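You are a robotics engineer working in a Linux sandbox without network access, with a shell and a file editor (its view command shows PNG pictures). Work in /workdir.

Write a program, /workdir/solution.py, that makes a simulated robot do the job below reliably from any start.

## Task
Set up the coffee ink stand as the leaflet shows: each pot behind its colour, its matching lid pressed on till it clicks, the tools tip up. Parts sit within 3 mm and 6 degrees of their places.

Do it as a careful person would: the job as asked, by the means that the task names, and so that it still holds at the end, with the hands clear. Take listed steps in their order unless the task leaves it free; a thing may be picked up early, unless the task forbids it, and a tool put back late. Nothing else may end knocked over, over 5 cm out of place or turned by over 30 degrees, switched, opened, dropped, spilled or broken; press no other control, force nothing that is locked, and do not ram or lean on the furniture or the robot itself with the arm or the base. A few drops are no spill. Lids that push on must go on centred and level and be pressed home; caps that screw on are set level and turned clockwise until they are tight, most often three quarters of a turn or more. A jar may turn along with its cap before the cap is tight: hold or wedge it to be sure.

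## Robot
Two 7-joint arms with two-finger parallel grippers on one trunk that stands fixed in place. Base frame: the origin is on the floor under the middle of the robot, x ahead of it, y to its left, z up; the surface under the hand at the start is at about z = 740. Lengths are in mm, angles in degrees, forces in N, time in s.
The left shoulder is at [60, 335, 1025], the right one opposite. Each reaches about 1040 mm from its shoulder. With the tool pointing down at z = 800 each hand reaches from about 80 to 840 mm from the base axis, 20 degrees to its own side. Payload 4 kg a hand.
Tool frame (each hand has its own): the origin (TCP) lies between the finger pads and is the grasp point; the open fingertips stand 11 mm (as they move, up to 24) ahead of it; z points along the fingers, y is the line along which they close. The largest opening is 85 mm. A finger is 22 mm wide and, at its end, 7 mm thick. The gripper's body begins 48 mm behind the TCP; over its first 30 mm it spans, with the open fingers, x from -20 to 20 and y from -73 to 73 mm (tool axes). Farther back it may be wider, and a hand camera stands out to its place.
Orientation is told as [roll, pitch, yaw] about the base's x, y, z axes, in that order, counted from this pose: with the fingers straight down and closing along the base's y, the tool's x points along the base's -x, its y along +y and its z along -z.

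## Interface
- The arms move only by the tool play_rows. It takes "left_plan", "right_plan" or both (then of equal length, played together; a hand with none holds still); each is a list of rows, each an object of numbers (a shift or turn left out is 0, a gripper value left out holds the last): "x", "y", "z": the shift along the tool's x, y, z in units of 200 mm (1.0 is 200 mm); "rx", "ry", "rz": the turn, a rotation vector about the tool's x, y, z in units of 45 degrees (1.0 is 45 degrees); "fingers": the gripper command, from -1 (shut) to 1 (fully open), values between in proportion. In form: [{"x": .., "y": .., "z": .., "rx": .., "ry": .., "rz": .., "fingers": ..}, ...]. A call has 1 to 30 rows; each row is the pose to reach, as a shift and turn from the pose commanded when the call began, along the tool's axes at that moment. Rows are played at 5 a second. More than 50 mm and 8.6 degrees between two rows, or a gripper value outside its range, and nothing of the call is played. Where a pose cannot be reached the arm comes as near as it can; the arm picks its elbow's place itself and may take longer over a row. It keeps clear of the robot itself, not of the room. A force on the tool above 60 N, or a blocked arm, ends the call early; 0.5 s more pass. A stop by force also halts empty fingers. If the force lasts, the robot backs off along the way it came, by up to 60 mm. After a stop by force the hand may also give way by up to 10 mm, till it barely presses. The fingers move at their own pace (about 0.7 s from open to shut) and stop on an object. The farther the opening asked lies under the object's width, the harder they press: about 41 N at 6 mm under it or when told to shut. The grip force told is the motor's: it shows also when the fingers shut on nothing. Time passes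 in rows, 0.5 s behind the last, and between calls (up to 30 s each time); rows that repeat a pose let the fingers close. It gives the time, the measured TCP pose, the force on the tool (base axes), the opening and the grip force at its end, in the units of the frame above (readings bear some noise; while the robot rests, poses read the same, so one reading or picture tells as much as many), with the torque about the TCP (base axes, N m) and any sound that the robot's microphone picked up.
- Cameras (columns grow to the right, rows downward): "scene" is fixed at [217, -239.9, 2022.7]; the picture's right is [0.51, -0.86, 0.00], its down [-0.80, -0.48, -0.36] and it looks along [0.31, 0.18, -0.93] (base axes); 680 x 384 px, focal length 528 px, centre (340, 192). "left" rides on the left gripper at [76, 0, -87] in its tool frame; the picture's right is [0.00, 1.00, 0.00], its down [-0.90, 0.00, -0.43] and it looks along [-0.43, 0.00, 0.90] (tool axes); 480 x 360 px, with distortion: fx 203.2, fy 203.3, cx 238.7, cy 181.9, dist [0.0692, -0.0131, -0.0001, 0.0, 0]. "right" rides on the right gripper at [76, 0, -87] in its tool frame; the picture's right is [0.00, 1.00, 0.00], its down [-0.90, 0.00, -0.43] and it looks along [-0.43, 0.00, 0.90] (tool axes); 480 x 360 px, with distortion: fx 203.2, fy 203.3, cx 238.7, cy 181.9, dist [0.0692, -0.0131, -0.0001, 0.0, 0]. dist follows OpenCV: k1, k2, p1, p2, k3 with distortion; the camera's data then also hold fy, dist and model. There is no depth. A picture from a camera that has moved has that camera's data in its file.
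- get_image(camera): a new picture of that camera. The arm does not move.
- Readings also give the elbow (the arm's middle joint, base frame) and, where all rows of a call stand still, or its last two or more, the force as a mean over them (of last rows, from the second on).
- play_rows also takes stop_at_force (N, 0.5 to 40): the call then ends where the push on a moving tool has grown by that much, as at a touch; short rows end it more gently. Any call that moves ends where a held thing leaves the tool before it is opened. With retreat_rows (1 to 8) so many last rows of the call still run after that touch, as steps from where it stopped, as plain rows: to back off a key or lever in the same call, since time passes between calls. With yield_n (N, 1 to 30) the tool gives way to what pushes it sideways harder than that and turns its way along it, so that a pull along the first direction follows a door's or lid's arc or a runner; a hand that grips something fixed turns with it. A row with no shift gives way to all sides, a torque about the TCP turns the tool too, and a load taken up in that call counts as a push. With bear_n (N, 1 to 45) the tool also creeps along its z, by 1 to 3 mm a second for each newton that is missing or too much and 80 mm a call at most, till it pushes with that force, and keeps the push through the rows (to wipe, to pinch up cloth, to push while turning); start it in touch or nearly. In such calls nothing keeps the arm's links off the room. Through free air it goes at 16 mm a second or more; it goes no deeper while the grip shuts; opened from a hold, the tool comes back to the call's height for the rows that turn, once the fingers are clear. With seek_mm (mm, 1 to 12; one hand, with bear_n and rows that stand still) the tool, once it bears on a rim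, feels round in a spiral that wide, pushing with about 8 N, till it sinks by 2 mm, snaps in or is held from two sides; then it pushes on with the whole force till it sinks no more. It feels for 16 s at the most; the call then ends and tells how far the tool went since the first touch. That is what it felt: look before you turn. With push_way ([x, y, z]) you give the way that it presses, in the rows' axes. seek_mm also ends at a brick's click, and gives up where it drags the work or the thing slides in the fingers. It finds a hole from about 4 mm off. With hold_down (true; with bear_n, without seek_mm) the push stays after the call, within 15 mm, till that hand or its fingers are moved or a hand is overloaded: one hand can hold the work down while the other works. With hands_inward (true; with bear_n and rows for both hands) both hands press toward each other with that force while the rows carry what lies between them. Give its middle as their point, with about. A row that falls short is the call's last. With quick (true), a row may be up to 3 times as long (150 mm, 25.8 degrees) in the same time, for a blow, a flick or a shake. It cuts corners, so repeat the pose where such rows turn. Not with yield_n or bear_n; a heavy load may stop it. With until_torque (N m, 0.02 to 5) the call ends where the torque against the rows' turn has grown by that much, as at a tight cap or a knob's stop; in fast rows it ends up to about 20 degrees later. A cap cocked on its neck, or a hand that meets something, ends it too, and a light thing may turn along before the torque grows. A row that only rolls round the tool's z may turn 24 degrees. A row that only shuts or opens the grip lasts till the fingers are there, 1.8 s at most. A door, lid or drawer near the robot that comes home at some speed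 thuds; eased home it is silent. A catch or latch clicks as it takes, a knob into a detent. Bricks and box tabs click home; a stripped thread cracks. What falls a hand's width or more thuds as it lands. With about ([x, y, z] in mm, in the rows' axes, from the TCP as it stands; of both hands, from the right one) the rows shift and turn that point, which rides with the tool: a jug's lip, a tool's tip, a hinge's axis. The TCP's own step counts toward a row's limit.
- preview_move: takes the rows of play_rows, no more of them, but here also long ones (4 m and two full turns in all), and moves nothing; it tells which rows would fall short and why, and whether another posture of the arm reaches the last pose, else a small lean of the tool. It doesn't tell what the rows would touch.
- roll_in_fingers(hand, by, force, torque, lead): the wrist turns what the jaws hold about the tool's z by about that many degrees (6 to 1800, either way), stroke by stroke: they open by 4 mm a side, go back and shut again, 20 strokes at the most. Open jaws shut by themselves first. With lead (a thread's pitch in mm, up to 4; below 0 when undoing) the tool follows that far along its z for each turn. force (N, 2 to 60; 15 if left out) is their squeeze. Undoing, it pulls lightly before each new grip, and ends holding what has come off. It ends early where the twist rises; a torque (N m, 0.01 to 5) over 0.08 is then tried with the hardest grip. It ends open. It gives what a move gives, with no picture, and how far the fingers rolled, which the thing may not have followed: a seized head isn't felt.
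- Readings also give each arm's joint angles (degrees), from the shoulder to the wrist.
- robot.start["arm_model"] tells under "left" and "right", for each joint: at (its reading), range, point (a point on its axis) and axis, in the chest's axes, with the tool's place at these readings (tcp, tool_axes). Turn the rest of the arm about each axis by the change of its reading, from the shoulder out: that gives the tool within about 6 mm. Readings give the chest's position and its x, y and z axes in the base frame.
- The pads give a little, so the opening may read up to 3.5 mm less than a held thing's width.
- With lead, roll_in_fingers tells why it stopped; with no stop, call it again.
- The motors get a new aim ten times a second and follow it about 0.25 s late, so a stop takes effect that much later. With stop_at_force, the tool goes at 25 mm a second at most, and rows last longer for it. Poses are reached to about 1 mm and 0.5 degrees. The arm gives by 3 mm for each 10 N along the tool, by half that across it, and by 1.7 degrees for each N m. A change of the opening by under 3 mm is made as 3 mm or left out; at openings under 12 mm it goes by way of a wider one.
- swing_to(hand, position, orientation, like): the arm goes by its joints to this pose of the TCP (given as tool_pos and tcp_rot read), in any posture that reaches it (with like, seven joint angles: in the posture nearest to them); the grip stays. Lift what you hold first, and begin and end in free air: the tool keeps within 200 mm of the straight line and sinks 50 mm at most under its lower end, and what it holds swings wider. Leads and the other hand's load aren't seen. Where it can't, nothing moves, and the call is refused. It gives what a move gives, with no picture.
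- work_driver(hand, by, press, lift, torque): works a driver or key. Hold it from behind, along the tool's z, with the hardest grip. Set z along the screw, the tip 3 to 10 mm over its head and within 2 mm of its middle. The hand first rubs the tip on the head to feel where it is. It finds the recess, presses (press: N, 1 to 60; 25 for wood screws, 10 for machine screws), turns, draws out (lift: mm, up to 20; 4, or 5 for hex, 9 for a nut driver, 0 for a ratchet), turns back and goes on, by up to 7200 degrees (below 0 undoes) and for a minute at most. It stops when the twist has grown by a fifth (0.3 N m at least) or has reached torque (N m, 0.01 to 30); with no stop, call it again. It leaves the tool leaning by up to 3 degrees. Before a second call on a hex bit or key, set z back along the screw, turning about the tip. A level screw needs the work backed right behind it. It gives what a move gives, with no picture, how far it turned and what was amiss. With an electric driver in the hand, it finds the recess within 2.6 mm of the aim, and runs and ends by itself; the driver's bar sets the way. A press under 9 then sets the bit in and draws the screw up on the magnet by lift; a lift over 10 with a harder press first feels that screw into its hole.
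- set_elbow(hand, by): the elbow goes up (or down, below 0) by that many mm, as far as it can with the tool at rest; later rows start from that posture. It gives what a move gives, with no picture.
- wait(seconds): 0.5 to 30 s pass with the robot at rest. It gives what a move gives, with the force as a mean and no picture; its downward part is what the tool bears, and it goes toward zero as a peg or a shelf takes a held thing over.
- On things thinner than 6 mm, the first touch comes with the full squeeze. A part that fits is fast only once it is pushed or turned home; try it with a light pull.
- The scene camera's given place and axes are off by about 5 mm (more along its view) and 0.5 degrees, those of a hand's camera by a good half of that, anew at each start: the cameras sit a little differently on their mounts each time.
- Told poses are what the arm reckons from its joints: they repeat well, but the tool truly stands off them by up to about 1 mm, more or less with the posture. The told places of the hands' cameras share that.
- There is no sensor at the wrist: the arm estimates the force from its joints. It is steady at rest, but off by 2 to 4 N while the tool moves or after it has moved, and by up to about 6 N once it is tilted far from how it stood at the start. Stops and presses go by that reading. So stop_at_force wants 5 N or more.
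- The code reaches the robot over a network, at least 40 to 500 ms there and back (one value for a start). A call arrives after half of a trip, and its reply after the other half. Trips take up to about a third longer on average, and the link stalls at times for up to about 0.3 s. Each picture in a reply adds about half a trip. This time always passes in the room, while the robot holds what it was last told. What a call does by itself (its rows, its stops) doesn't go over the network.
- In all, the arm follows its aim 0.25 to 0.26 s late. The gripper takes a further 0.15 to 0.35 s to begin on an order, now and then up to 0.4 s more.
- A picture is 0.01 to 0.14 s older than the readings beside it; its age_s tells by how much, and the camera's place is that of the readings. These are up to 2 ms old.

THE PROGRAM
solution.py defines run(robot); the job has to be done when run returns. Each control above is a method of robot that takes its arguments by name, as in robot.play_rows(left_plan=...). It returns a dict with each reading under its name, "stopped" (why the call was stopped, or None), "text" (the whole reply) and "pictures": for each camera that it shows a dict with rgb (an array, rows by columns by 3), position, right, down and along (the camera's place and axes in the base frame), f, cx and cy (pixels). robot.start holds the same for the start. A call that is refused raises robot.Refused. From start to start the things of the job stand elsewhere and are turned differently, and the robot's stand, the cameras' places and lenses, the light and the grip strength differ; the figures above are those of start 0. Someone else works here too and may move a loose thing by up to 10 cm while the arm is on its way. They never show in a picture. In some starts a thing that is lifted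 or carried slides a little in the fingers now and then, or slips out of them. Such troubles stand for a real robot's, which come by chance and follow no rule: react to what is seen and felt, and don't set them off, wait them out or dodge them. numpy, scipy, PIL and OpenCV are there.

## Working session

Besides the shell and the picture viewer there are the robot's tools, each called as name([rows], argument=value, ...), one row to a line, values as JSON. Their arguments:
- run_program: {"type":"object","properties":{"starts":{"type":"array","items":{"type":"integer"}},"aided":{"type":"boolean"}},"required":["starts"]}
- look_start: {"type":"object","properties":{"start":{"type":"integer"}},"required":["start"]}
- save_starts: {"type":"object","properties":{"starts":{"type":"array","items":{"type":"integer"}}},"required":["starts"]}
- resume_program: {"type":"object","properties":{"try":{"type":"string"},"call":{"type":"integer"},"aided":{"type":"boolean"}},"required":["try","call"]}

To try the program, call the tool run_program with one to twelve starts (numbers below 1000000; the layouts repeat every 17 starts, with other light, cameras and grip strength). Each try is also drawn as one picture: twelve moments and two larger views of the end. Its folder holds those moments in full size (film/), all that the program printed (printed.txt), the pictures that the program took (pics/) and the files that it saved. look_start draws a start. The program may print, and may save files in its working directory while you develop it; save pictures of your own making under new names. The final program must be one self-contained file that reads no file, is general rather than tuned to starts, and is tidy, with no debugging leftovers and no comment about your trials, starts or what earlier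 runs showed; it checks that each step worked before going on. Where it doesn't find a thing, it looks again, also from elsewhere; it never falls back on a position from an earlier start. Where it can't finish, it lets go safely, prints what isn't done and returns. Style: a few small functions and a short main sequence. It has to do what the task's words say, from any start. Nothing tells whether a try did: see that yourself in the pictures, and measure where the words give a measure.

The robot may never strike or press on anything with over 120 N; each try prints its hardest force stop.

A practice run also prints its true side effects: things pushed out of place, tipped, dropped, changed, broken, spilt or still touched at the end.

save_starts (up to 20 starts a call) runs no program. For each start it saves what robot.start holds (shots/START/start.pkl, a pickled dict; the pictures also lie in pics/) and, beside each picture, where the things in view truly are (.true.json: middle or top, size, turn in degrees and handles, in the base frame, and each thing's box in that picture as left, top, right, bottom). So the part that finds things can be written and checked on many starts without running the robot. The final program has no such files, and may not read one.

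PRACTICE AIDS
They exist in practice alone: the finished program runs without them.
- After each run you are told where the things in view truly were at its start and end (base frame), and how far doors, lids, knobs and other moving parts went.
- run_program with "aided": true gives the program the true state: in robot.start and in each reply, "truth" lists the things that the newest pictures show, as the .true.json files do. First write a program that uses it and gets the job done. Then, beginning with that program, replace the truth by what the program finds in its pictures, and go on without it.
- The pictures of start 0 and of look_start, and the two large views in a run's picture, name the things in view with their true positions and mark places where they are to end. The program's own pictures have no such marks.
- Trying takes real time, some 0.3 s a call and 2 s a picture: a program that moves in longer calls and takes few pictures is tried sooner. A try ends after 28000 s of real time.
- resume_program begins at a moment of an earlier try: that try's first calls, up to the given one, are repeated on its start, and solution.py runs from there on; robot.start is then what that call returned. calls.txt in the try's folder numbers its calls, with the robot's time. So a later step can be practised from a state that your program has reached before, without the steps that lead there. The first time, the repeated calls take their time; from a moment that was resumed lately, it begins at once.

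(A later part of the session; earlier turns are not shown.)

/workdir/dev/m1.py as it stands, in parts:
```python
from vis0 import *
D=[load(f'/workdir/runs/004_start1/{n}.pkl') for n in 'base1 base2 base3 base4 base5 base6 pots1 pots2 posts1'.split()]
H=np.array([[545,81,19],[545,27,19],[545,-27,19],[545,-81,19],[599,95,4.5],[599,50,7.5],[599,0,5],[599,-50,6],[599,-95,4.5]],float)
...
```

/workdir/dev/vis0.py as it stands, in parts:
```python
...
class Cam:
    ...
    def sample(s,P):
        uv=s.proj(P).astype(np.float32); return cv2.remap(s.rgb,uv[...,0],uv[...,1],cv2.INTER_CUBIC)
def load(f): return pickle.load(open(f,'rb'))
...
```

```bash
cd /workdir/dev; cat > m2.py <<'EOF'
from vis0 import *
cl=np.array([-3.29,1.32,-1.18,-0.09,0.39,0.1,0])
def side(cam,c,w,z0,z1,sc=8):
    d=np.r_[np.array(c)-cam.o[:2],0]; d/=np.linalg.norm(d); r=np.cross(d,[0,0,1])
    U,Z=np.meshgrid(np.arange(-w,w,1/sc),np.arange(z1,z0,-1/sc))
    im=cam.sample(np.r_[c,0]+U[...,None]*r+Z[...,None]*np.array([0,0,1]))[...,::-1].copy()
    for z in range(int(np.ceil(z0/5)*5),z1,5):
        y=int((z1-z)*sc); cv2.line(im,(0,y),(8,y),(255,0,255)); 
        for u in range(-w//5*5,w,5): cv2.circle(im,(int((u+w)*sc),y),1,(255,0,255),-1)
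        if z%10==0: cv2.putText(im,str(z),(10,y+4),0,.4,(255,0,255))
    return im
if __name__=='__main__':
  g=lambda n:Cam(load(f'/workdir/runs/004_start1/{n}.pkl'),cl)
  ims=[side(g('pots1'),[535,270],25,735,830),side(g('pots1'),[630,209],25,735,830),side(g('posts1'),[695,180],25,735,830),side(g('pots2'),[695,180],25,735,830)]
  X,Y=np.meshgrid(np.arange(780,740,-1/6.667),np.arange(270,30,-1/6.667),indexing='ij')
  c=g('rail1'); im=c.sample(np.dstack([X,Y,0*X+767]))[...,::-1][:,:1600].copy()
  for y,r in [(92,4.5),(48,7.8),(0,5.1),(-48,6.1),(-92,4.5)]: cv2.circle(im,(int((120-y)*6.667),133),int(r*6.667),(255,0,255))
  cv2.imwrite('../v/a.png',np.vstack([np.hstack(ims),im]))
EOF
python3 m2.py
```

```text
(no output)
```

View /workdir/v/a.png

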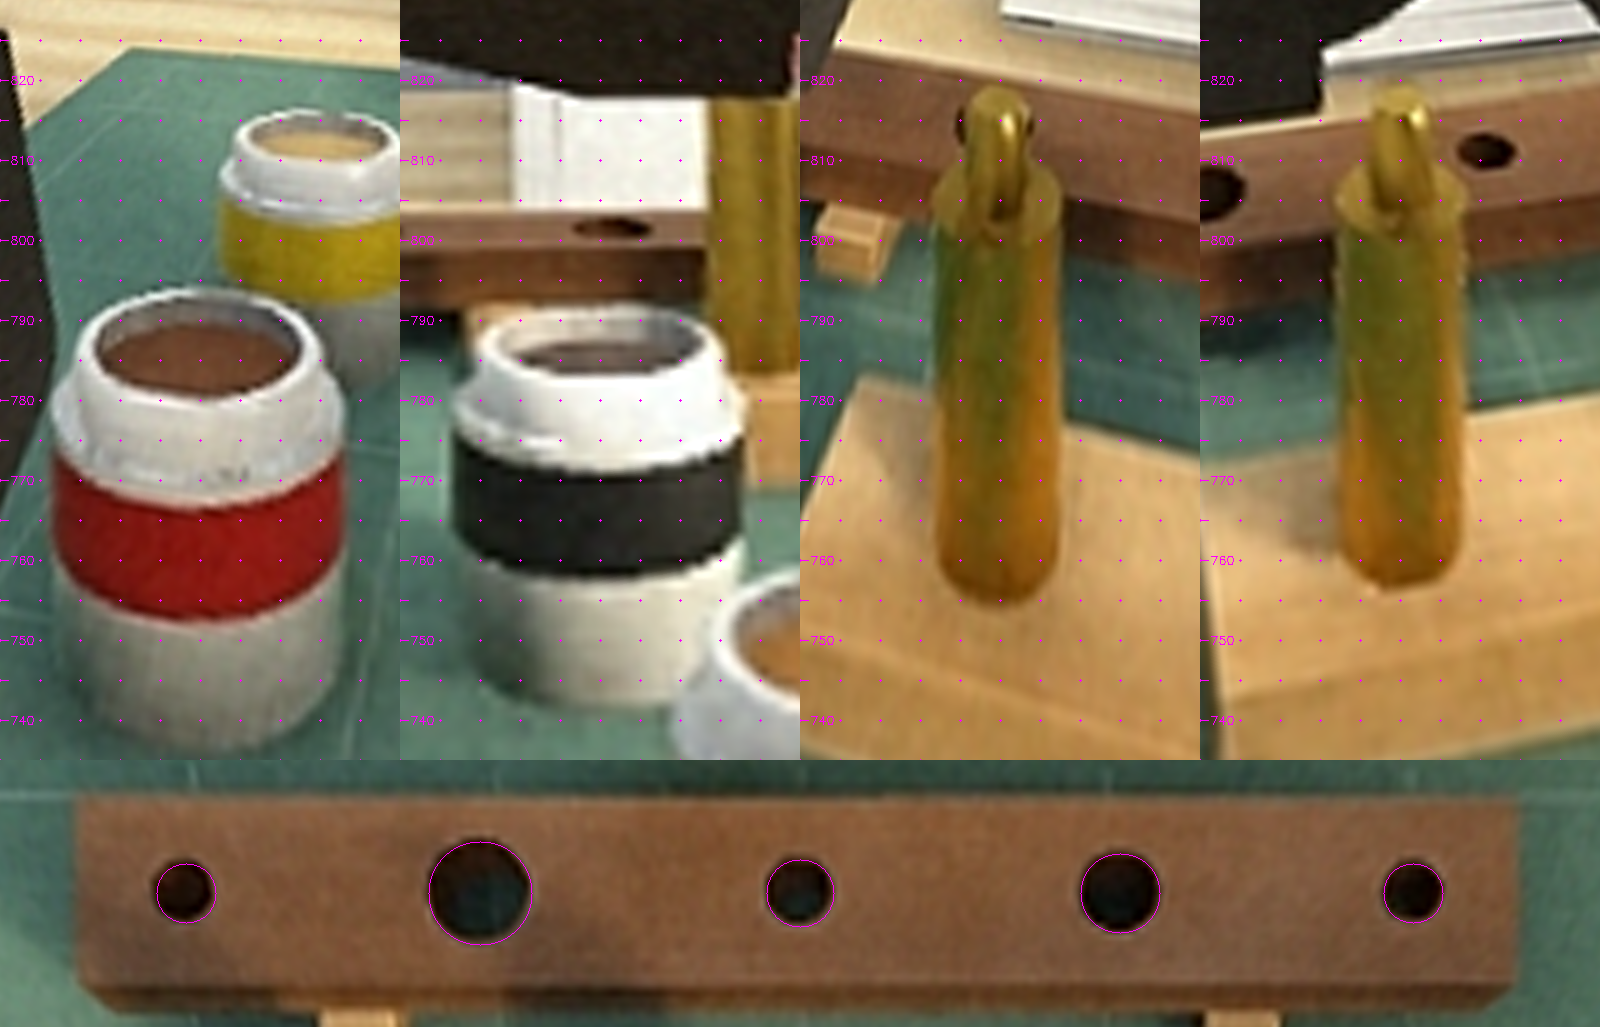

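```bash
cd /workdir; cat > dev/lib1.py <<'EOF'
import numpy as np, cv2, pickle
from scipy.spatial.transform import Rotation as Rot
np.set_printoptions(suppress=True,precision=2,linewidth=200)
DOWN = np.diag([-1.0, 1.0, -1.0])
LOG=open('log.txt','w')
def log(*a): print(*a,file=LOG,flush=True)
def ori(roll=0, pitch=0, yaw=0):
    return Rot.from_euler('xyz', [roll, pitch, yaw], degrees=True).as_matrix() @ DOWN
def extra(r):
    return [l for l in r['text'].split('\n') if not l.startswith(('t:','left_','right_','chest','left joints','right joints'))]
class Arm:
    def __init__(s, robot, side):
        s.robot, s.side = robot, side
        s.read(robot.start); s.cp=s.p.copy(); s.cR=s.R.copy()
    def read(s, r):
        s.r = r
        s.p = np.array(r[s.side+'_tool_pos']); s.R = ori(*r[s.side+'_tcp_rot'])
        s.F = np.array(r[s.side+'_force']); s.w = r[s.side+'_grip_width']
    def go(s, p=None, R=None, fingers=None, step=40, n=1, hold=0, **kw):
        R = s.cR if R is None else R; p = s.cp if p is None else np.array(p,float)
        d = s.cR.T @ (p - s.cp); rv = Rot.from_matrix(s.cR.T @ R).as_rotvec(degrees=True)
        n = max(n, int(np.ceil(max(np.linalg.norm(d)/step, np.linalg.norm(rv)/8))))
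        out=[]
        for k in range(1, n+1+hold):
            a = min(1,k/n)
            row = dict(zip(['x','y','z','rx','ry','rz'], map(float, [*(a*d/200), *(a*rv/45)])))
            if fingers is not None: row['fingers'] = fingers/42.5-1
            out.append(row)
        r = s.robot.play_rows(**{s.side+'_plan': out}, **kw); s.read(r)
        s.cp,s.cR=p,R
        log(s.side[0], p, kw or '','err', s.p-p, Rot.from_matrix(s.R@R.T).as_rotvec(degrees=True), 'F', s.F,r[s.side+'_ft_torque'], 'w', s.w,r[s.side+'_finger_force'], r['stopped'] or '', 't', r['t'], extra(r) or '')
        if r['stopped'] or 'bear_n' in kw: s.cp=s.p.copy()
        return r
    def snap(s, name):
        r = s.robot.get_image(camera=s.side); s.truth=r.get('truth')
        pic = r['pictures'][s.side]
        pickle.dump(dict(pic=pic, p=s.p, R=s.R, w=s.w, truth=r.get('truth')), open(name+'.pkl', 'wb'))
        cv2.imwrite(name+'.png', pic['rgb'][..., ::-1])
        if s.truth:
            t=min([t for t in s.truth if 'stand' not in t['name']],key=lambda t:np.linalg.norm((np.array(t['centre'])-s.p)*[1,1,.3])); log('   ',name,t['name'],t['centre'],t['yaw'],t['tilt'],t['foot_top_z'])
        return pic
    def fine(s,p,R=None):
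        p=np.array(p,float); s.go(p,R,hold=2)
        for k in range(3):
            if np.abs(s.p-p)[:2].max()<.25: break
            s.go(s.cp+p-s.p,hold=2)
        s.cp=s.cp.copy()
    def dz(s,d,**kw): return s.go(s.cp+[0,0,d],**kw)
EOF
cat dev/lib1.py > solution.py; cat >> solution.py <<'EOF'
def run(robot):
    L, R = Arm(robot,'left'), Arm(robot,'right')
    R.go([450,-330,1000], ori())
    L.go([535,270,850], ori())
    for k in range(3): L.go()
    for k in range(6): L.go(L.cp+[.3,0,0])
    for k in range(4): L.go(L.cp+[-.3,0,0])
    for k in range(4): L.go(L.cp+[0,.3,0])
    for k in range(4): L.go(L.cp+[0,0,-3])
    for k in range(2): L.go(L.cp+[0,0,-10],step=2)
    L.go([535,270,810], ori(),fingers=55); L.snap('a0')
    L.fine([535,270,780]); L.snap('a1')
    L.go(fingers=25); L.snap('a2')
    L.dz(50); L.snap('a3')
    L.fine([541,82.5,806]); L.snap('a4')
    L.dz(-22,step=4,stop_at_force=8); L.snap('a5'); L.go(); L.go(bear_n=6,n=3); L.go(); L.snap('a6')
    L.go(fingers=48); L.snap('a7')
    L.dz(50); L.snap('a8')
    L.go([450,330,950])
    R.go([535,-270,810], ori(),fingers=55); R.snap('b0')
    R.fine([535,-270,775]); R.dz(-15,step=3,stop_at_force=6); R.go(); R.dz(3); R.snap('b1')
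    R.go(fingers=25); R.snap('b2')
    R.dz(60); R.snap('b3')
    R.fine([541,82.5,822]); R.snap('b4')
    R.dz(-20,step=4,stop_at_force=8); R.snap('b5'); R.go(); R.go(bear_n=10,n=5); R.snap('b6'); R.go(bear_n=20,n=5); R.snap('b7'); R.go(bear_n=30,n=5);R.snap('b8'); r=R.go(bear_n=45,n=5);R.snap('b9'); R.go()
    R.go(fingers=48); R.dz(50); R.snap('b10')
EOF
```

```text
(no output)
```

run_program(starts=[1], aided=true)

```text
start 1: the program ran to its end; ended at 82 s after 86 calls; force stops 0; side effects: none; picture: runs/005_start1/film.png
truly, at the start (base frame, mm): pale coffee ink pot middle [615.0, 270.0, 768.0], turned -90.0 degrees; light coffee ink pot middle [549.0, 190.0, 768.0], turned 165.0 degrees; strong coffee ink pot middle [535.0, 270.0, 768.0], turned -90.0 degrees; dark coffee ink pot middle [630.0, 209.0, 768.0], turned -56.0 degrees; rail post middle [695.0, 180.0, 784.0], turned -90.0 degrees; rail post middle [695.0, 120.0, 784.0], turned -90.0 degrees; tool rail middle [760.0, 150.0, 762.0], turned -90.0 degrees; inking fork middle [695.0, -190.0, 825.0], turned -90.0 degrees; wash brush middle [695.0, -120.0, 828.0], turned -90.0 degrees; dip pen middle [695.0, -60.0, 826.0], turned -90.0 degrees; pot lid middle [535.0, -270.0, 755.0], turned -90.0 degrees; pot lid middle [615.0, -270.0, 755.0], turned -90.0 degrees; pot lid middle [615.0, -190.0, 755.0], turned -90.0 degrees; pot lid middle [535.0, -190.0, 755.0], turned -90.0 degrees; ink stand base middle [565.0, 0.0, 760.0], turned -90.0 degrees; ink stand project board middle [635.0, 0.0, 764.0], turned -90.0 degrees
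truly, at the end (base frame, mm): pale coffee ink pot middle [615.0, 270.0, 768.0], turned -90.0 degrees; light coffee ink pot middle [549.0, 190.0, 768.0], turned 165.0 degrees; strong coffee ink pot middle [542.0, 83.0, 776.0], turned -90.0 degrees; dark coffee ink pot middle [630.0, 209.0, 768.0], turned -56.0 degrees; rail post middle [695.0, 180.0, 784.0], turned -90.0 degrees; rail post middle [695.0, 120.0, 784.0], turned -90.0 degrees; tool rail middle [760.0, 150.0, 762.0], turned -90.0 degrees; inking fork middle [695.0, -190.0, 825.0], turned -90.0 degrees; wash brush middle [695.0, -120.0, 828.0], turned -90.0 degrees; dip pen middle [695.0, -60.0, 826.0], turned -90.0 degrees; pot lid middle [542.0, 83.0, 794.0], turned -90.0 degrees; pot lid middle [615.0, -270.0, 755.0], turned -90.0 degrees; pot lid middle [615.0, -190.0, 755.0], turned -90.0 degrees; pot lid middle [535.0, -190.0, 755.0], turned -90.0 degrees; ink stand base middle [565.0, 1.0, 760.0], turned -90.0 degrees; ink stand project board middle [635.0, 0.0, 764.0], turned -90.0 degrees
```

```bash
cd /workdir; cat runs/005_start1/log.txt
```

```text
r [ 450. -330. 1000.]  err [-0.4 -0.1 -0.2] [ 0.1 -0.1  0. ] F [-1.8  0.2  1.2] [-0.01, -0.16, -0.06] w 85.2 0.0  t 1.7 
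l [535. 270. 850.]  err [ 0.9 -0.4  0.5] [-0.1 -0.   0.2] F [ 0.6 -0.2 -1.5] [-0.17, -0.08, 0.13] w 85.2 0.0  t 4.4 
l [535. 270. 850.]  err [-0.1 -0.2 -0.5] [-0.1 -0.   0.2] F [ 1.2  0.  -1.5] [-0.09, 0.05, 0.11] w 85.2 0.1  t 6.0 
l [535. 270. 850.]  err [ 0.4 -0.6  0.2] [-0.1 -0.   0.2] F [ 1.   0.  -1.7] [-0.12, 0.09, 0.03] w 85.2 0.1  t 6.7 
l [535. 270. 850.]  err [ 0.3 -0.6  0.2] [-0.1 -0.   0.2] F [ 1.1  0.  -1.7] [-0.13, 0.1, 0.03] w 85.2 0.1  t 7.6 
l [535.3 270.  850. ]  err [ 0.  -0.6  0.2] [-0.1 -0.   0.2] F [ 1.   0.  -1.6] [-0.13, 0.09, 0.02] w 85.2 0.0  t 8.4 
l [535.6 270.  850. ]  err [-0.3 -0.6  0.2] [-0.1 -0.   0.2] F [ 1.  -0.2 -1.7] [-0.11, 0.09, 0.03] w 85.2 0.2  t 9.2 
l [535.9 270.  850. ]  err [ 0.4 -0.7 -0.1] [-0.1 -0.   0.2] F [ 0.4  0.1 -2.1] [-0.2, 0.1, 0.13] w 85.2 0.1  t 9.9 
l [536.2 270.  850. ]  err [ 0.1 -0.7  0. ] [-0.1 -0.   0.2] F [ 0.5  0.1 -2.2] [-0.19, 0.11, 0.14] w 85.2 0.2  t 10.7 
l [536.5 270.  850. ]  err [-0.2 -0.7  0. ] [-0.1 -0.   0.2] F [ 0.6  0.1 -2.2] [-0.2, 0.12, 0.14] w 85.2 0.0  t 11.5 
l [536.8 270.  850. ]  err [ 0.6 -0.7 -0.1] [-0.1 -0.   0.2] F [ 0.7  0.2 -1.9] [-0.2, -0.05, 0.07] w 85.2 0.0  t 12.2 
l [536.5 270.  850. ]  err [ 0.8 -0.6 -0.1] [-0.1 -0.   0.2] F [ 0.7  0.3 -2. ] [-0.21, -0.03, 0.07] w 85.2 0.1  t 13.0 
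l [536.2 270.  850. ]  err [ 0.1 -0.4  0.2] [-0.1 -0.   0.2] F [ 1.2  0.3 -2. ] [-0.18, 0.01, 0.18] w 85.2 0.0  t 13.8 
l [535.9 270.  850. ]  err [ 0.5 -0.4  0.1] [-0.1 -0.   0.2] F [ 1.3  0.5 -1.9] [-0.21, 0.02, 0.19] w 85.2 0.0  t 14.5 
l [535.6 270.  850. ]  err [ 0.8 -0.4  0.1] [-0.1 -0.   0.2] F [ 1.2  0.4 -1.9] [-0.21, 0.01, 0.18] w 85.2 0.0  t 15.3 
l [535.6 270.3 850. ]  err [ 0.8 -0.7  0.1] [-0.1 -0.   0.2] F [ 1.2  0.3 -1.9] [-0.19, 0.01, 0.19] w 85.2 0.0  t 16.1 
l [535.6 270.6 850. ]  err [ 0.8 -1.   0.1] [-0.1 -0.   0.2] F [ 1.1  0.5 -1.9] [-0.22, 0.0, 0.18] w 85.2 0.1  t 16.8 
l [535.6 270.9 850. ]  err [ 0.7 -0.3 -0.2] [-0.1 -0.   0.2] F [ 1.2  0.3 -1.8] [-0.22, -0.04, 0.15] w 85.2 0.0  t 17.6 
l [535.6 271.2 850. ]  err [ 0.7 -0.6 -0.1] [-0.1 -0.   0.2] F [ 1.2  0.3 -1.8] [-0.21, -0.05, 0.14] w 85.2 0.0  t 18.4 
l [535.6 271.2 847. ]  err [ 0.6 -1.  -0.2] [-0.1 -0.   0.2] F [ 1.2 -0.1 -0.9] [-0.18, 0.06, -0.05] w 85.2 0.1  t 19.1 
l [535.6 271.2 844. ]  err [ 0.6 -1.  -0.2] [-0.1 -0.   0.2] F [ 1.5  0.  -0.4] [-0.07, 0.18, 0.04] w 85.2 0.1  t 19.9 
l [535.6 271.2 841. ]  err [-0.1 -0.8 -0.6] [0.  0.  0.2] F [ 1.4  0.5 -0.4] [-0.14, -0.09, 0.11] w 85.2 0.1  t 20.7 
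l [535.6 271.2 838. ]  err [ 0.1 -1.  -0.3] [-0.1 -0.   0.2] F [1.3 0.4 0. ] [-0.17, 0.09, 0.15] w 85.2 0.1  t 21.5 
l [535.6 271.2 828. ]  err [ 0.2 -1.   0.4] [-0.1 -0.   0.2] F [0.6 0.1 0.1] [-0.23, 0.11, 0.12] w 85.2 0.0  t 23.1 
l [535.6 271.2 818. ]  err [ 0.1 -0.8 -0.2] [-0.1 -0.   0.2] F [ 0.9 -0.4  0.4] [-0.12, 0.06, 0.13] w 85.2 0.0  t 24.6 
l [535. 270. 810.]  err [-0.1 -0.5  0.1] [-0.1 -0.   0.2] F [ 1.8 -0.2  0.3] [-0.16, 0.1, 0.2] w 55.2 0.0  t 25.9 
    a0 strong coffee ink pot [535.0, 270.0, 768.0] -90.0 0 [749.0, 787.0]
l [535. 270. 780.]  err [-0.1 -0.7 -0.2] [-0.1 -0.   0.2] F [0.7 0.4 0.2] [-0.16, -0.14, 0.19] w 55.2 0.1  t 27.2 
l [535.1 270.7 780.2]  err [-0.1 -1.4 -0.2] [-0.1 -0.   0.2] F [0.7 0.4 0.2] [-0.17, -0.15, 0.19] w 55.2 0.0  t 28.4 
l [535.1 271.4 780.2]  err [ 0.  -0.8 -0.2] [-0.1 -0.   0.2] F [0.7 0.1 0. ] [-0.06, -0.11, 0.22] w 55.2 0.1  t 29.5 
l [535.  270.8 780.2]  err [ 0.1 -0.2 -0.3] [-0.1 -0.   0.2] F [0.6 0.1 0. ] [-0.05, -0.12, 0.22] w 55.2 0.0  t 30.7 
    a1 strong coffee ink pot [535.0, 270.0, 768.0] -90.0 0 [749.0, 787.0]
l [535.  270.8 780.2]  err [ 0.1 -0.2 -0.1] [0.  0.  0.2] F [0.5 0.  0.3] [-0.09, -0.14, 0.17] w 36.0 36.8  t 32.2 
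    a2 strong coffee ink pot [535.0, 271.0, 768.0] -90.0 0 [749.0, 787.0]
l [535.  270.8 830.2]  err [ 0.4 -0.2  0.6] [-0.1 -0.   0.2] F [-0.1 -0.9 -1.2] [-0.07, -0.09, 0.11] w 36.0 36.7  t 33.2 
    a3 strong coffee ink pot [535.0, 271.0, 818.0] -90.0 0 [799.0, 838.0]
l [541.   82.5 806. ]  err [ 0.  -0.7  0.1] [-0.1 -0.   0.2] F [ 1.2  0.6 -0.6] [-0.27, 0.21, 0.11] w 36.0 36.6  t 35.5 
l [541.   83.2 805.9]  err [ 0.1 -1.1  0.2] [-0.1 -0.   0.2] F [ 1.3  0.7 -0.6] [-0.27, 0.21, 0.11] w 36.0 36.5  t 36.7 
l [540.9  83.6 805.8]  err [ 0.7 -0.4  0.1] [-0.1 -0.   0.2] F [ 1.4  0.3 -0.5] [-0.35, 0.1, 0.09] w 36.0 37.1  t 37.9 
l [540.3  82.9 805.9]  err [-0.  -0.7  0.2] [-0.1 -0.   0.2] F [ 1.5  0.8 -0.5] [-0.35, 0.11, 0.11] w 36.0 37.0  t 39.0 
    a4 strong coffee ink pot [540.0, 82.0, 794.0] -90.0 0 [775.0, 813.0]
l [540.3  82.9 783.9] {'stop_at_force': 8} err [ 0.5 -0.6 10.3] [-0.1 -0.   0.2] F [1.1 0.6 0.3] [-0.21, -0.02, 0.3] w 36.0 36.8 stopped in row 6 (left hand): the force on the tool changed by as much as was asked; the commanded pose now lies on the row's line, as far along as the tool got t 40.9 ["stopped in row 6 (left hand): the force on the tool changed by as much as was asked; the commanded pose now lies on the row's line, as far along as the tool got"]
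    a5 strong coffee ink pot [541.0, 83.0, 782.0] -90.0 0 [763.0, 801.0]
l [540.8  82.3 794.2]  err [ 0.  -0.1  0. ] [-0.1 -0.   0.2] F [1.1 0.7 0.1] [-0.21, -0.01, 0.3] w 36.0 36.7  t 41.8 
l [540.8  82.3 794.2] {'bear_n': 6} err [ 0.1 -0.2 -0.1] [-0.1 -0.   0.2] F [-0.4  1.9  6.2] [-0.26, 0.06, 0.31] w 36.0 36.5  t 42.9 
l [540.9  82.1 794.1]  err [0. 0. 0.] [-0.1 -0.   0.2] F [-0.5  1.8  6.2] [-0.24, 0.02, 0.32] w 36.0 36.7  t 43.7 
    a6 strong coffee ink pot [541.0, 82.0, 782.0] -90.0 0 [763.0, 801.0]
l [540.9  82.1 794.1]  err [-0.1  0.1  0. ] [-0.1 -0.   0.2] F [1.1 0.7 0.4] [-0.24, 0.0, 0.29] w 48.4 0.0  t 45.4 
    a7 strong coffee ink pot [541.0, 83.0, 776.0] -90.0 0 [757.0, 795.0]
l [540.9  82.1 844.1]  err [-0.5  0.3 -3. ] [-0.1 -0.   0.2] F [ 1.9 -1.  -0.4] [0.06, 0.14, 0.26] w 48.4 0.1  t 46.5 
    a8 strong coffee ink pot [541.0, 83.0, 776.0] -90.0 0 [757.0, 795.0]
l [450. 330. 950.]  err [-1.2  0.9 -3.6] [-0.2 -0.1  0.2] F [ 1.4 -0.6 -0.9] [0.02, -0.14, 0.18] w 48.4 0.0  t 48.8 
r [ 535. -270.  810.]  err [ 0.4 -0.8  0.8] [0.  0.  0.1] F [-0.9  0.3 -0.1] [-0.1, -0.11, -0.03] w 55.2 0.0  t 51.3 
    b0 pot lid [535.0, -270.0, 755.0] -90.0 0 [749.0, 761.0]
r [ 535. -270.  775.]  err [-0.1 -0.4  0.5] [0.  0.  0.1] F [-0.4 -0.6  0.4] [0.02, -0.09, -0.04] w 55.2 0.1  t 52.6 
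r [ 535.1 -269.6  774.5]  err [0.2 0.1 0.1] [0.  0.  0.1] F [-1.2 -1.3  1.1] [0.18, -0.23, -0.03] w 55.2 0.1  t 54.5 
r [ 534.8 -270.1  774.9]  err [ 0.4  0.6 -0.3] [0.  0.  0.1] F [-1.2 -1.3  1.1] [0.17, -0.24, -0.03] w 55.2 0.0  t 55.7 
r [ 534.6 -270.6  775.3]  err [ 0.5  0.2 -0.2] [0.  0.  0.1] F [-1.1 -1.2  1.1] [0.18, -0.17, -0.07] w 55.2 0.1  t 56.9 
r [ 534.6 -270.6  760.3] {'stop_at_force': 6} err [0.  0.  8.3] [0.  0.  0.1] F [-1.2 -0.7  1. ] [0.12, -0.06, 0.0] w 55.2 0.2 stopped in row 5 (right hand): the force on the tool changed by as much as was asked; the commanded pose now lies on the row's line, as far along as the tool got t 58.4 ["stopped in row 5 (right hand): the force on the tool changed by as much as was asked; the commanded pose now lies on the row's line, as far along as the tool got"]
r [ 534.6 -270.6  768.6]  err [0.2 0.1 0. ] [0.  0.  0.1] F [-0.9 -0.5  0.3] [0.12, -0.06, 0.0] w 55.2 0.1  t 59.2 
r [ 534.6 -270.6  771.6]  err [0.3 0.  0.5] [0. 0. 0.] F [-2.2 -1.2  0. ] [0.29, -0.21, -0.02] w 55.2 0.1  t 59.9 
    b1 pot lid [535.0, -270.0, 755.0] -90.0 0 [749.0, 761.0]
r [ 534.6 -270.6  771.6]  err [0.3 0.  0.3] [0.  0.  0.1] F [-2.1 -1.1 -0.1] [0.28, -0.2, -0.02] w 36.9 39.9  t 61.4 
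    b2 pot lid [535.0, -271.0, 755.0] -90.0 0 [749.0, 761.0]
r [ 534.6 -270.6  831.6]  err [ 0.2 -0.4  0.4] [0.  0.  0.1] F [-0.5  0.  -0.5] [-0.06, 0.02, 0.0] w 36.9 39.3  t 62.5 
    b3 pot lid [535.0, -271.0, 815.0] -90.0 0 [809.0, 821.0]
r [541.   82.5 822. ]  err [-0.1  0.6  0.2] [0. 0. 0.] F [-2.3 -0.9  1.1] [0.08, -0.35, -0.09] w 36.9 39.7  t 65.3 
r [541.1  81.9 821.8]  err [ 0.2 -0.1  0.4] [0. 0. 0.] F [-2.3  0.   1.8] [-0.02, -0.3, -0.13] w 36.9 40.2  t 66.5 
r [540.8  82.6 821.6]  err [ 0.4  0.2 -0.4] [0. 0. 0.] F [-1.7 -0.9  1.4] [0.15, -0.19, -0.13] w 36.9 39.8  t 67.7 
r [540.6  82.3 822.4]  err [0.2 0.6 0.1] [0. 0. 0.] F [-0.7 -0.7  1. ] [0.17, 0.02, -0.18] w 36.9 40.2  t 68.8 
    b4 pot lid [541.0, 83.0, 806.0] -90.0 0 [800.0, 812.0]
r [540.6  82.3 802.4] {'stop_at_force': 8} err [0.8 0.7 9.8] [0. 0. 0.] F [-1.2 -0.9  0.6] [0.0, -0.18, -0.1] w 36.9 39.4 stopped in row 5 (right hand): the force on the tool changed by as much as was asked; the commanded pose now lies on the row's line, as far along as the tool got t 70.7 ["stopped in row 5 (right hand): the force on the tool changed by as much as was asked; the commanded pose now lies on the row's line, as far along as the tool got"]
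    b5 pot lid [541.0, 83.0, 795.0] -90.0 0 [789.0, 801.0]
r [541.4  83.  812.2]  err [-0.9 -0.5  0.1] [0. 0. 0.] F [-1.3 -0.8  0.5] [0.02, -0.2, -0.1] w 36.9 39.2  t 71.6 
r [541.4  83.  812.2] {'bear_n': 10} err [-0.6 -0.1 -0.1] [ 0.1 -0.1  0. ] F [-4.  -3.7 10.8] [-0.03, -0.14, -0.1] w 36.9 39.8  t 73.1 
    b6 pot lid [541.0, 83.0, 795.0] -90.0 0 [789.0, 801.0]
r [540.8  82.9 812.1] {'bear_n': 20} err [ 0.5  0.  -1.6] [ 0.  -0.2  0. ] F [-5.3 -5.1 18.5] [-0.2, 0.09, -0.05] w 36.9 39.8  t 74.8 ['heard: snap']
    b7 pot lid [541.0, 83.0, 794.0] -90.0 0 [788.0, 800.0]
r [541.3  82.9 810.5] {'bear_n': 30} err [ 0.8  0.9 -0.2] [ 0.2 -0.6  0. ] F [-7.2 -6.9 28.9] [-0.19, 0.04, -0.04] w 36.9 39.4  t 76.5 
    b8 pot lid [542.0, 84.0, 794.0] -90.0 1 [788.0, 800.0]
r [542.1  83.8 810.3] {'bear_n': 45} err [  2.3   0.  -16.5] [ 0.2 -0.9  0. ] F [-6.1 -6.4 36.3] [-0.43, -0.01, -0.04] w 36.3 39.1  t 78.2 
    b9 pot lid [542.0, 84.0, 794.0] -90.0 0 [788.0, 800.0]
r [544.4  83.8 793.8]  err [0. 0. 0.] [ 0.2 -0.9  0. ] F [-6.1 -6.3 36.3] [-0.44, -0.02, -0.03] w 36.3 40.2  t 79.1 
r [544.4  83.8 793.8]  err [ 0.  -0.5  0.1] [ 0.2 -0.9  0. ] F [-1.1 -0.1  0.5] [-0.07, -0.14, -0.05] w 48.4 0.0  t 81.1 
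r [544.4  83.8 843.8]  err [ -4.3  -1.6 -26.5] [0.2 0.  0. ] F [-1.1  0.   0.8] [0.02, -0.21, -0.02] w 48.4 0.0  t 82.0 
    b10 pot lid [542.0, 83.0, 794.0] -90.0 0 [788.0, 800.0]
```

```bash
cd /workdir; python3 - <<'EOF'
s=open('dev/lib1.py').read()
s=s.replace("r['stopped'] or '', 't'","'t'").replace("return [l for l in","return [l[:75] if 'as was asked' in l else l for l in")
s=s.replace("        if r['stopped'] or 'bear_n' in kw: s.cp=s.p.copy()\n","        if r['stopped']:\n            u=p-p0; s.cp=p0+u*((s.p-p0)@u)/max(u@u,1e-9)\n").replace("        d = s.cR.T @","        p0=s.cp.copy(); d = s.cR.T @")
s+='''    def sync(s):
        if abs(s.p-s.cp).max()>1.5: s.cp=s.p.copy()
'''
s=s.replace("for k in range(3):\n            if np.abs(s.p-p)[:2].max()<.25","for k in range(2):\n            if np.abs(s.p-p)[:2].max()<.45").replace("s.go(s.cp+p-s.p,hold=2)","s.go(s.cp+(p-s.p)*[1,1,0])").replace("s.go(p,R,hold=2)","s.go(p,R,hold=1)")
open('dev/lib1.py','w').write(s)
EOF
cat dev/lib1.py > solution.py; cat >> solution.py <<'EOF'
def run(robot):
    L, R = Arm(robot,'left'), Arm(robot,'right')
    T=robot.start['truth']
    get=lambda n:[np.array(t['centre']) for t in T if n in t['name']]
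    bx,by,_=get('stand base')[0]
    R.go([450,by-330,1000], ori())
    # posts
    for k,(p,y) in enumerate(zip(get('post'),(92,-92))):
        O=ori(0,-25,0); off=-O[:,2]*8
        L.go(p+off+[0,0,70],O,fingers=40); L.snap(f'post{k}a')
        L.fine([p[0],p[1],790]+off); L.snap(f'post{k}b')
        L.go(fingers=0); L.snap(f'post{k}c'); L.dz(20,step=10); L.dz(60)
        g=np.array([bx+34,by+y,800])+off
        L.go(g+[0,0,70]); L.fine(g+[0,0,14]); L.snap(f'post{k}d')
        L.dz(-18,step=4,stop_at_force=8); L.snap(f'post{k}e')
        L.go(fingers=35); L.dz(60); L.snap(f'post{k}f')
    p=get('tool rail')[0]
    O=Rot.from_euler('x',-30,degrees=True).as_matrix()@ori(0,0,90); off=-O[:,2]*23.5
    L.go([620,p[1],900],O,fingers=50)
    L.go([p[0],p[1],800]+off,O,fingers=50); L.snap('raila')
    L.fine([p[0],p[1],757]+off); L.snap('railb'); L.go(fingers=0); L.snap('railc'); L.dz(90,step=20); L.snap('raild')
    g=np.array([bx+34,by,815])+off
    L.go(g+[0,0,32]); L.fine(g+[0,0,16]); L.snap('raile')
    R.go([480,by-60,850],ori(0,-45,20)); R.snap('railR')
    L.dz(-20,step=4,stop_at_force=8); L.snap('railf'); R.snap('railR2')
    L.go(fingers=45); L.dz(60); L.snap('railg')
    L.go([560,by+130,930],ori(0,0,90),fingers=40); R.go([420,by+100,990],ori(0,-65,0)); R.snap('hand1'); L.go(R=ori(0,0,180));R.snap('hand2');L.go(R=ori(0,0,90))
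    R.go([450,by-200,1000], ori(0,-40,0))
    L.go([480,by+300,950],ori(0,0,0))
    for n,y,z in (('fork',48,866),('brush',0,850),('pen',-48,855)):
        p=get(n)[0]; O=ori(0,-45,0); off=-O[:,2]*6
        g=np.array([p[0],p[1],z])+off
        R.go(g+[-50,0,90],O,fingers=40)
        R.go(g+[-50,0,10],O,fingers=40); R.snap(n+'a')
        R.fine(g); R.snap(n+'b'); R.go(fingers=0); R.snap(n+'c'); R.dz(50,step=15); R.dz(40); R.snap(n+'d')
        g=np.array([bx+34,by+y,z+825-749])+off
        R.go([g[0],R.cp[1],R.cp[2]]); R.go(g+[0,0,14]); R.fine(g+[0,0,4]); R.snap(n+'e')
        R.dz(-45,step=5,stop_at_force=6); R.snap(n+'f')
        R.dz(-35,step=5,stop_at_force=6); R.snap(n+'g')
        R.go(fingers=40); R.snap(n+'h'); R.go(R.cp+[-50,0,50]); R.snap(n+'i'); R.dz(40)
EOF
```

```text
(no output)
```

run_program(starts=[3], aided=true)

```text
start 3: the program ran to its end; ended at 180 s after 150 calls; force stops 1, the hardest at 86 N; side effects: ink board was pushed out of place; picture: runs/006_start3/film.png
truly, at the start (base frame, mm): pale coffee ink pot middle [615.0, 120.0, 768.0], turned -90.0 degrees; light coffee ink pot middle [516.0, 54.0, 768.0], turned 113.0 degrees; strong coffee ink pot middle [535.0, 120.0, 768.0], turned -90.0 degrees; dark coffee ink pot middle [610.0, 54.0, 768.0], turned -118.0 degrees; rail post middle [695.0, 30.0, 784.0], turned -90.0 degrees; rail post middle [695.0, -30.0, 784.0], turned -90.0 degrees; tool rail middle [760.0, 0.0, 762.0], turned -90.0 degrees; inking fork middle [695.0, -340.0, 825.0], turned -90.0 degrees; wash brush middle [695.0, -270.0, 828.0], turned -90.0 degrees; dip pen middle [695.0, -210.0, 826.0], turned -90.0 degrees; pot lid middle [535.0, -420.0, 755.0], turned -90.0 degrees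; pot lid middle [615.0, -420.0, 755.0], turned -90.0 degrees; pot lid middle [615.0, -340.0, 755.0], turned -90.0 degrees; pot lid middle [535.0, -340.0, 755.0], turned -90.0 degrees; ink stand base middle [565.0, -150.0, 760.0], turned -90.0 degrees; ink stand project board middle [635.0, -150.0, 764.0], turned -90.0 degrees
truly, at the end (base frame, mm): pale coffee ink pot middle [573.0, 196.0, 768.0], turned -100.0 degrees; light coffee ink pot middle [464.0, 148.0, 768.0], turned 104.0 degrees; strong coffee ink pot middle [494.0, 210.0, 768.0], turned -100.0 degrees; dark coffee ink pot middle [557.0, 132.0, 768.0], turned -128.0 degrees; rail post middle [527.0, 24.0, 792.0], turned -100.0 degrees; rail post middle [496.0, -158.0, 792.0], turned -100.0 degrees; tool rail middle [512.0, -67.0, 818.0], turned -100.0 degrees; inking fork middle [574.0, -268.0, 825.0], turned -100.0 degrees; wash brush middle [583.0, -198.0, 828.0], turned -109.0 degrees; dip pen middle [595.0, -143.0, 826.0], turned -101.0 degrees; pot lid middle [402.0, -322.0, 755.0], turned -100.0 degrees; pot lid middle [481.0, -336.0, 755.0], turned -100.0 degrees; pot lid middle [495.0, -257.0, 755.0], turned -100.0 degrees; pot lid middle [416.0, -243.0, 755.0], turned -100.0 degrees; ink stand base middle [478.0, -61.0, 760.0], turned -100.0 degrees; ink stand project board middle [546.0, -73.0, 764.0], turned -100.0 degrees
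```

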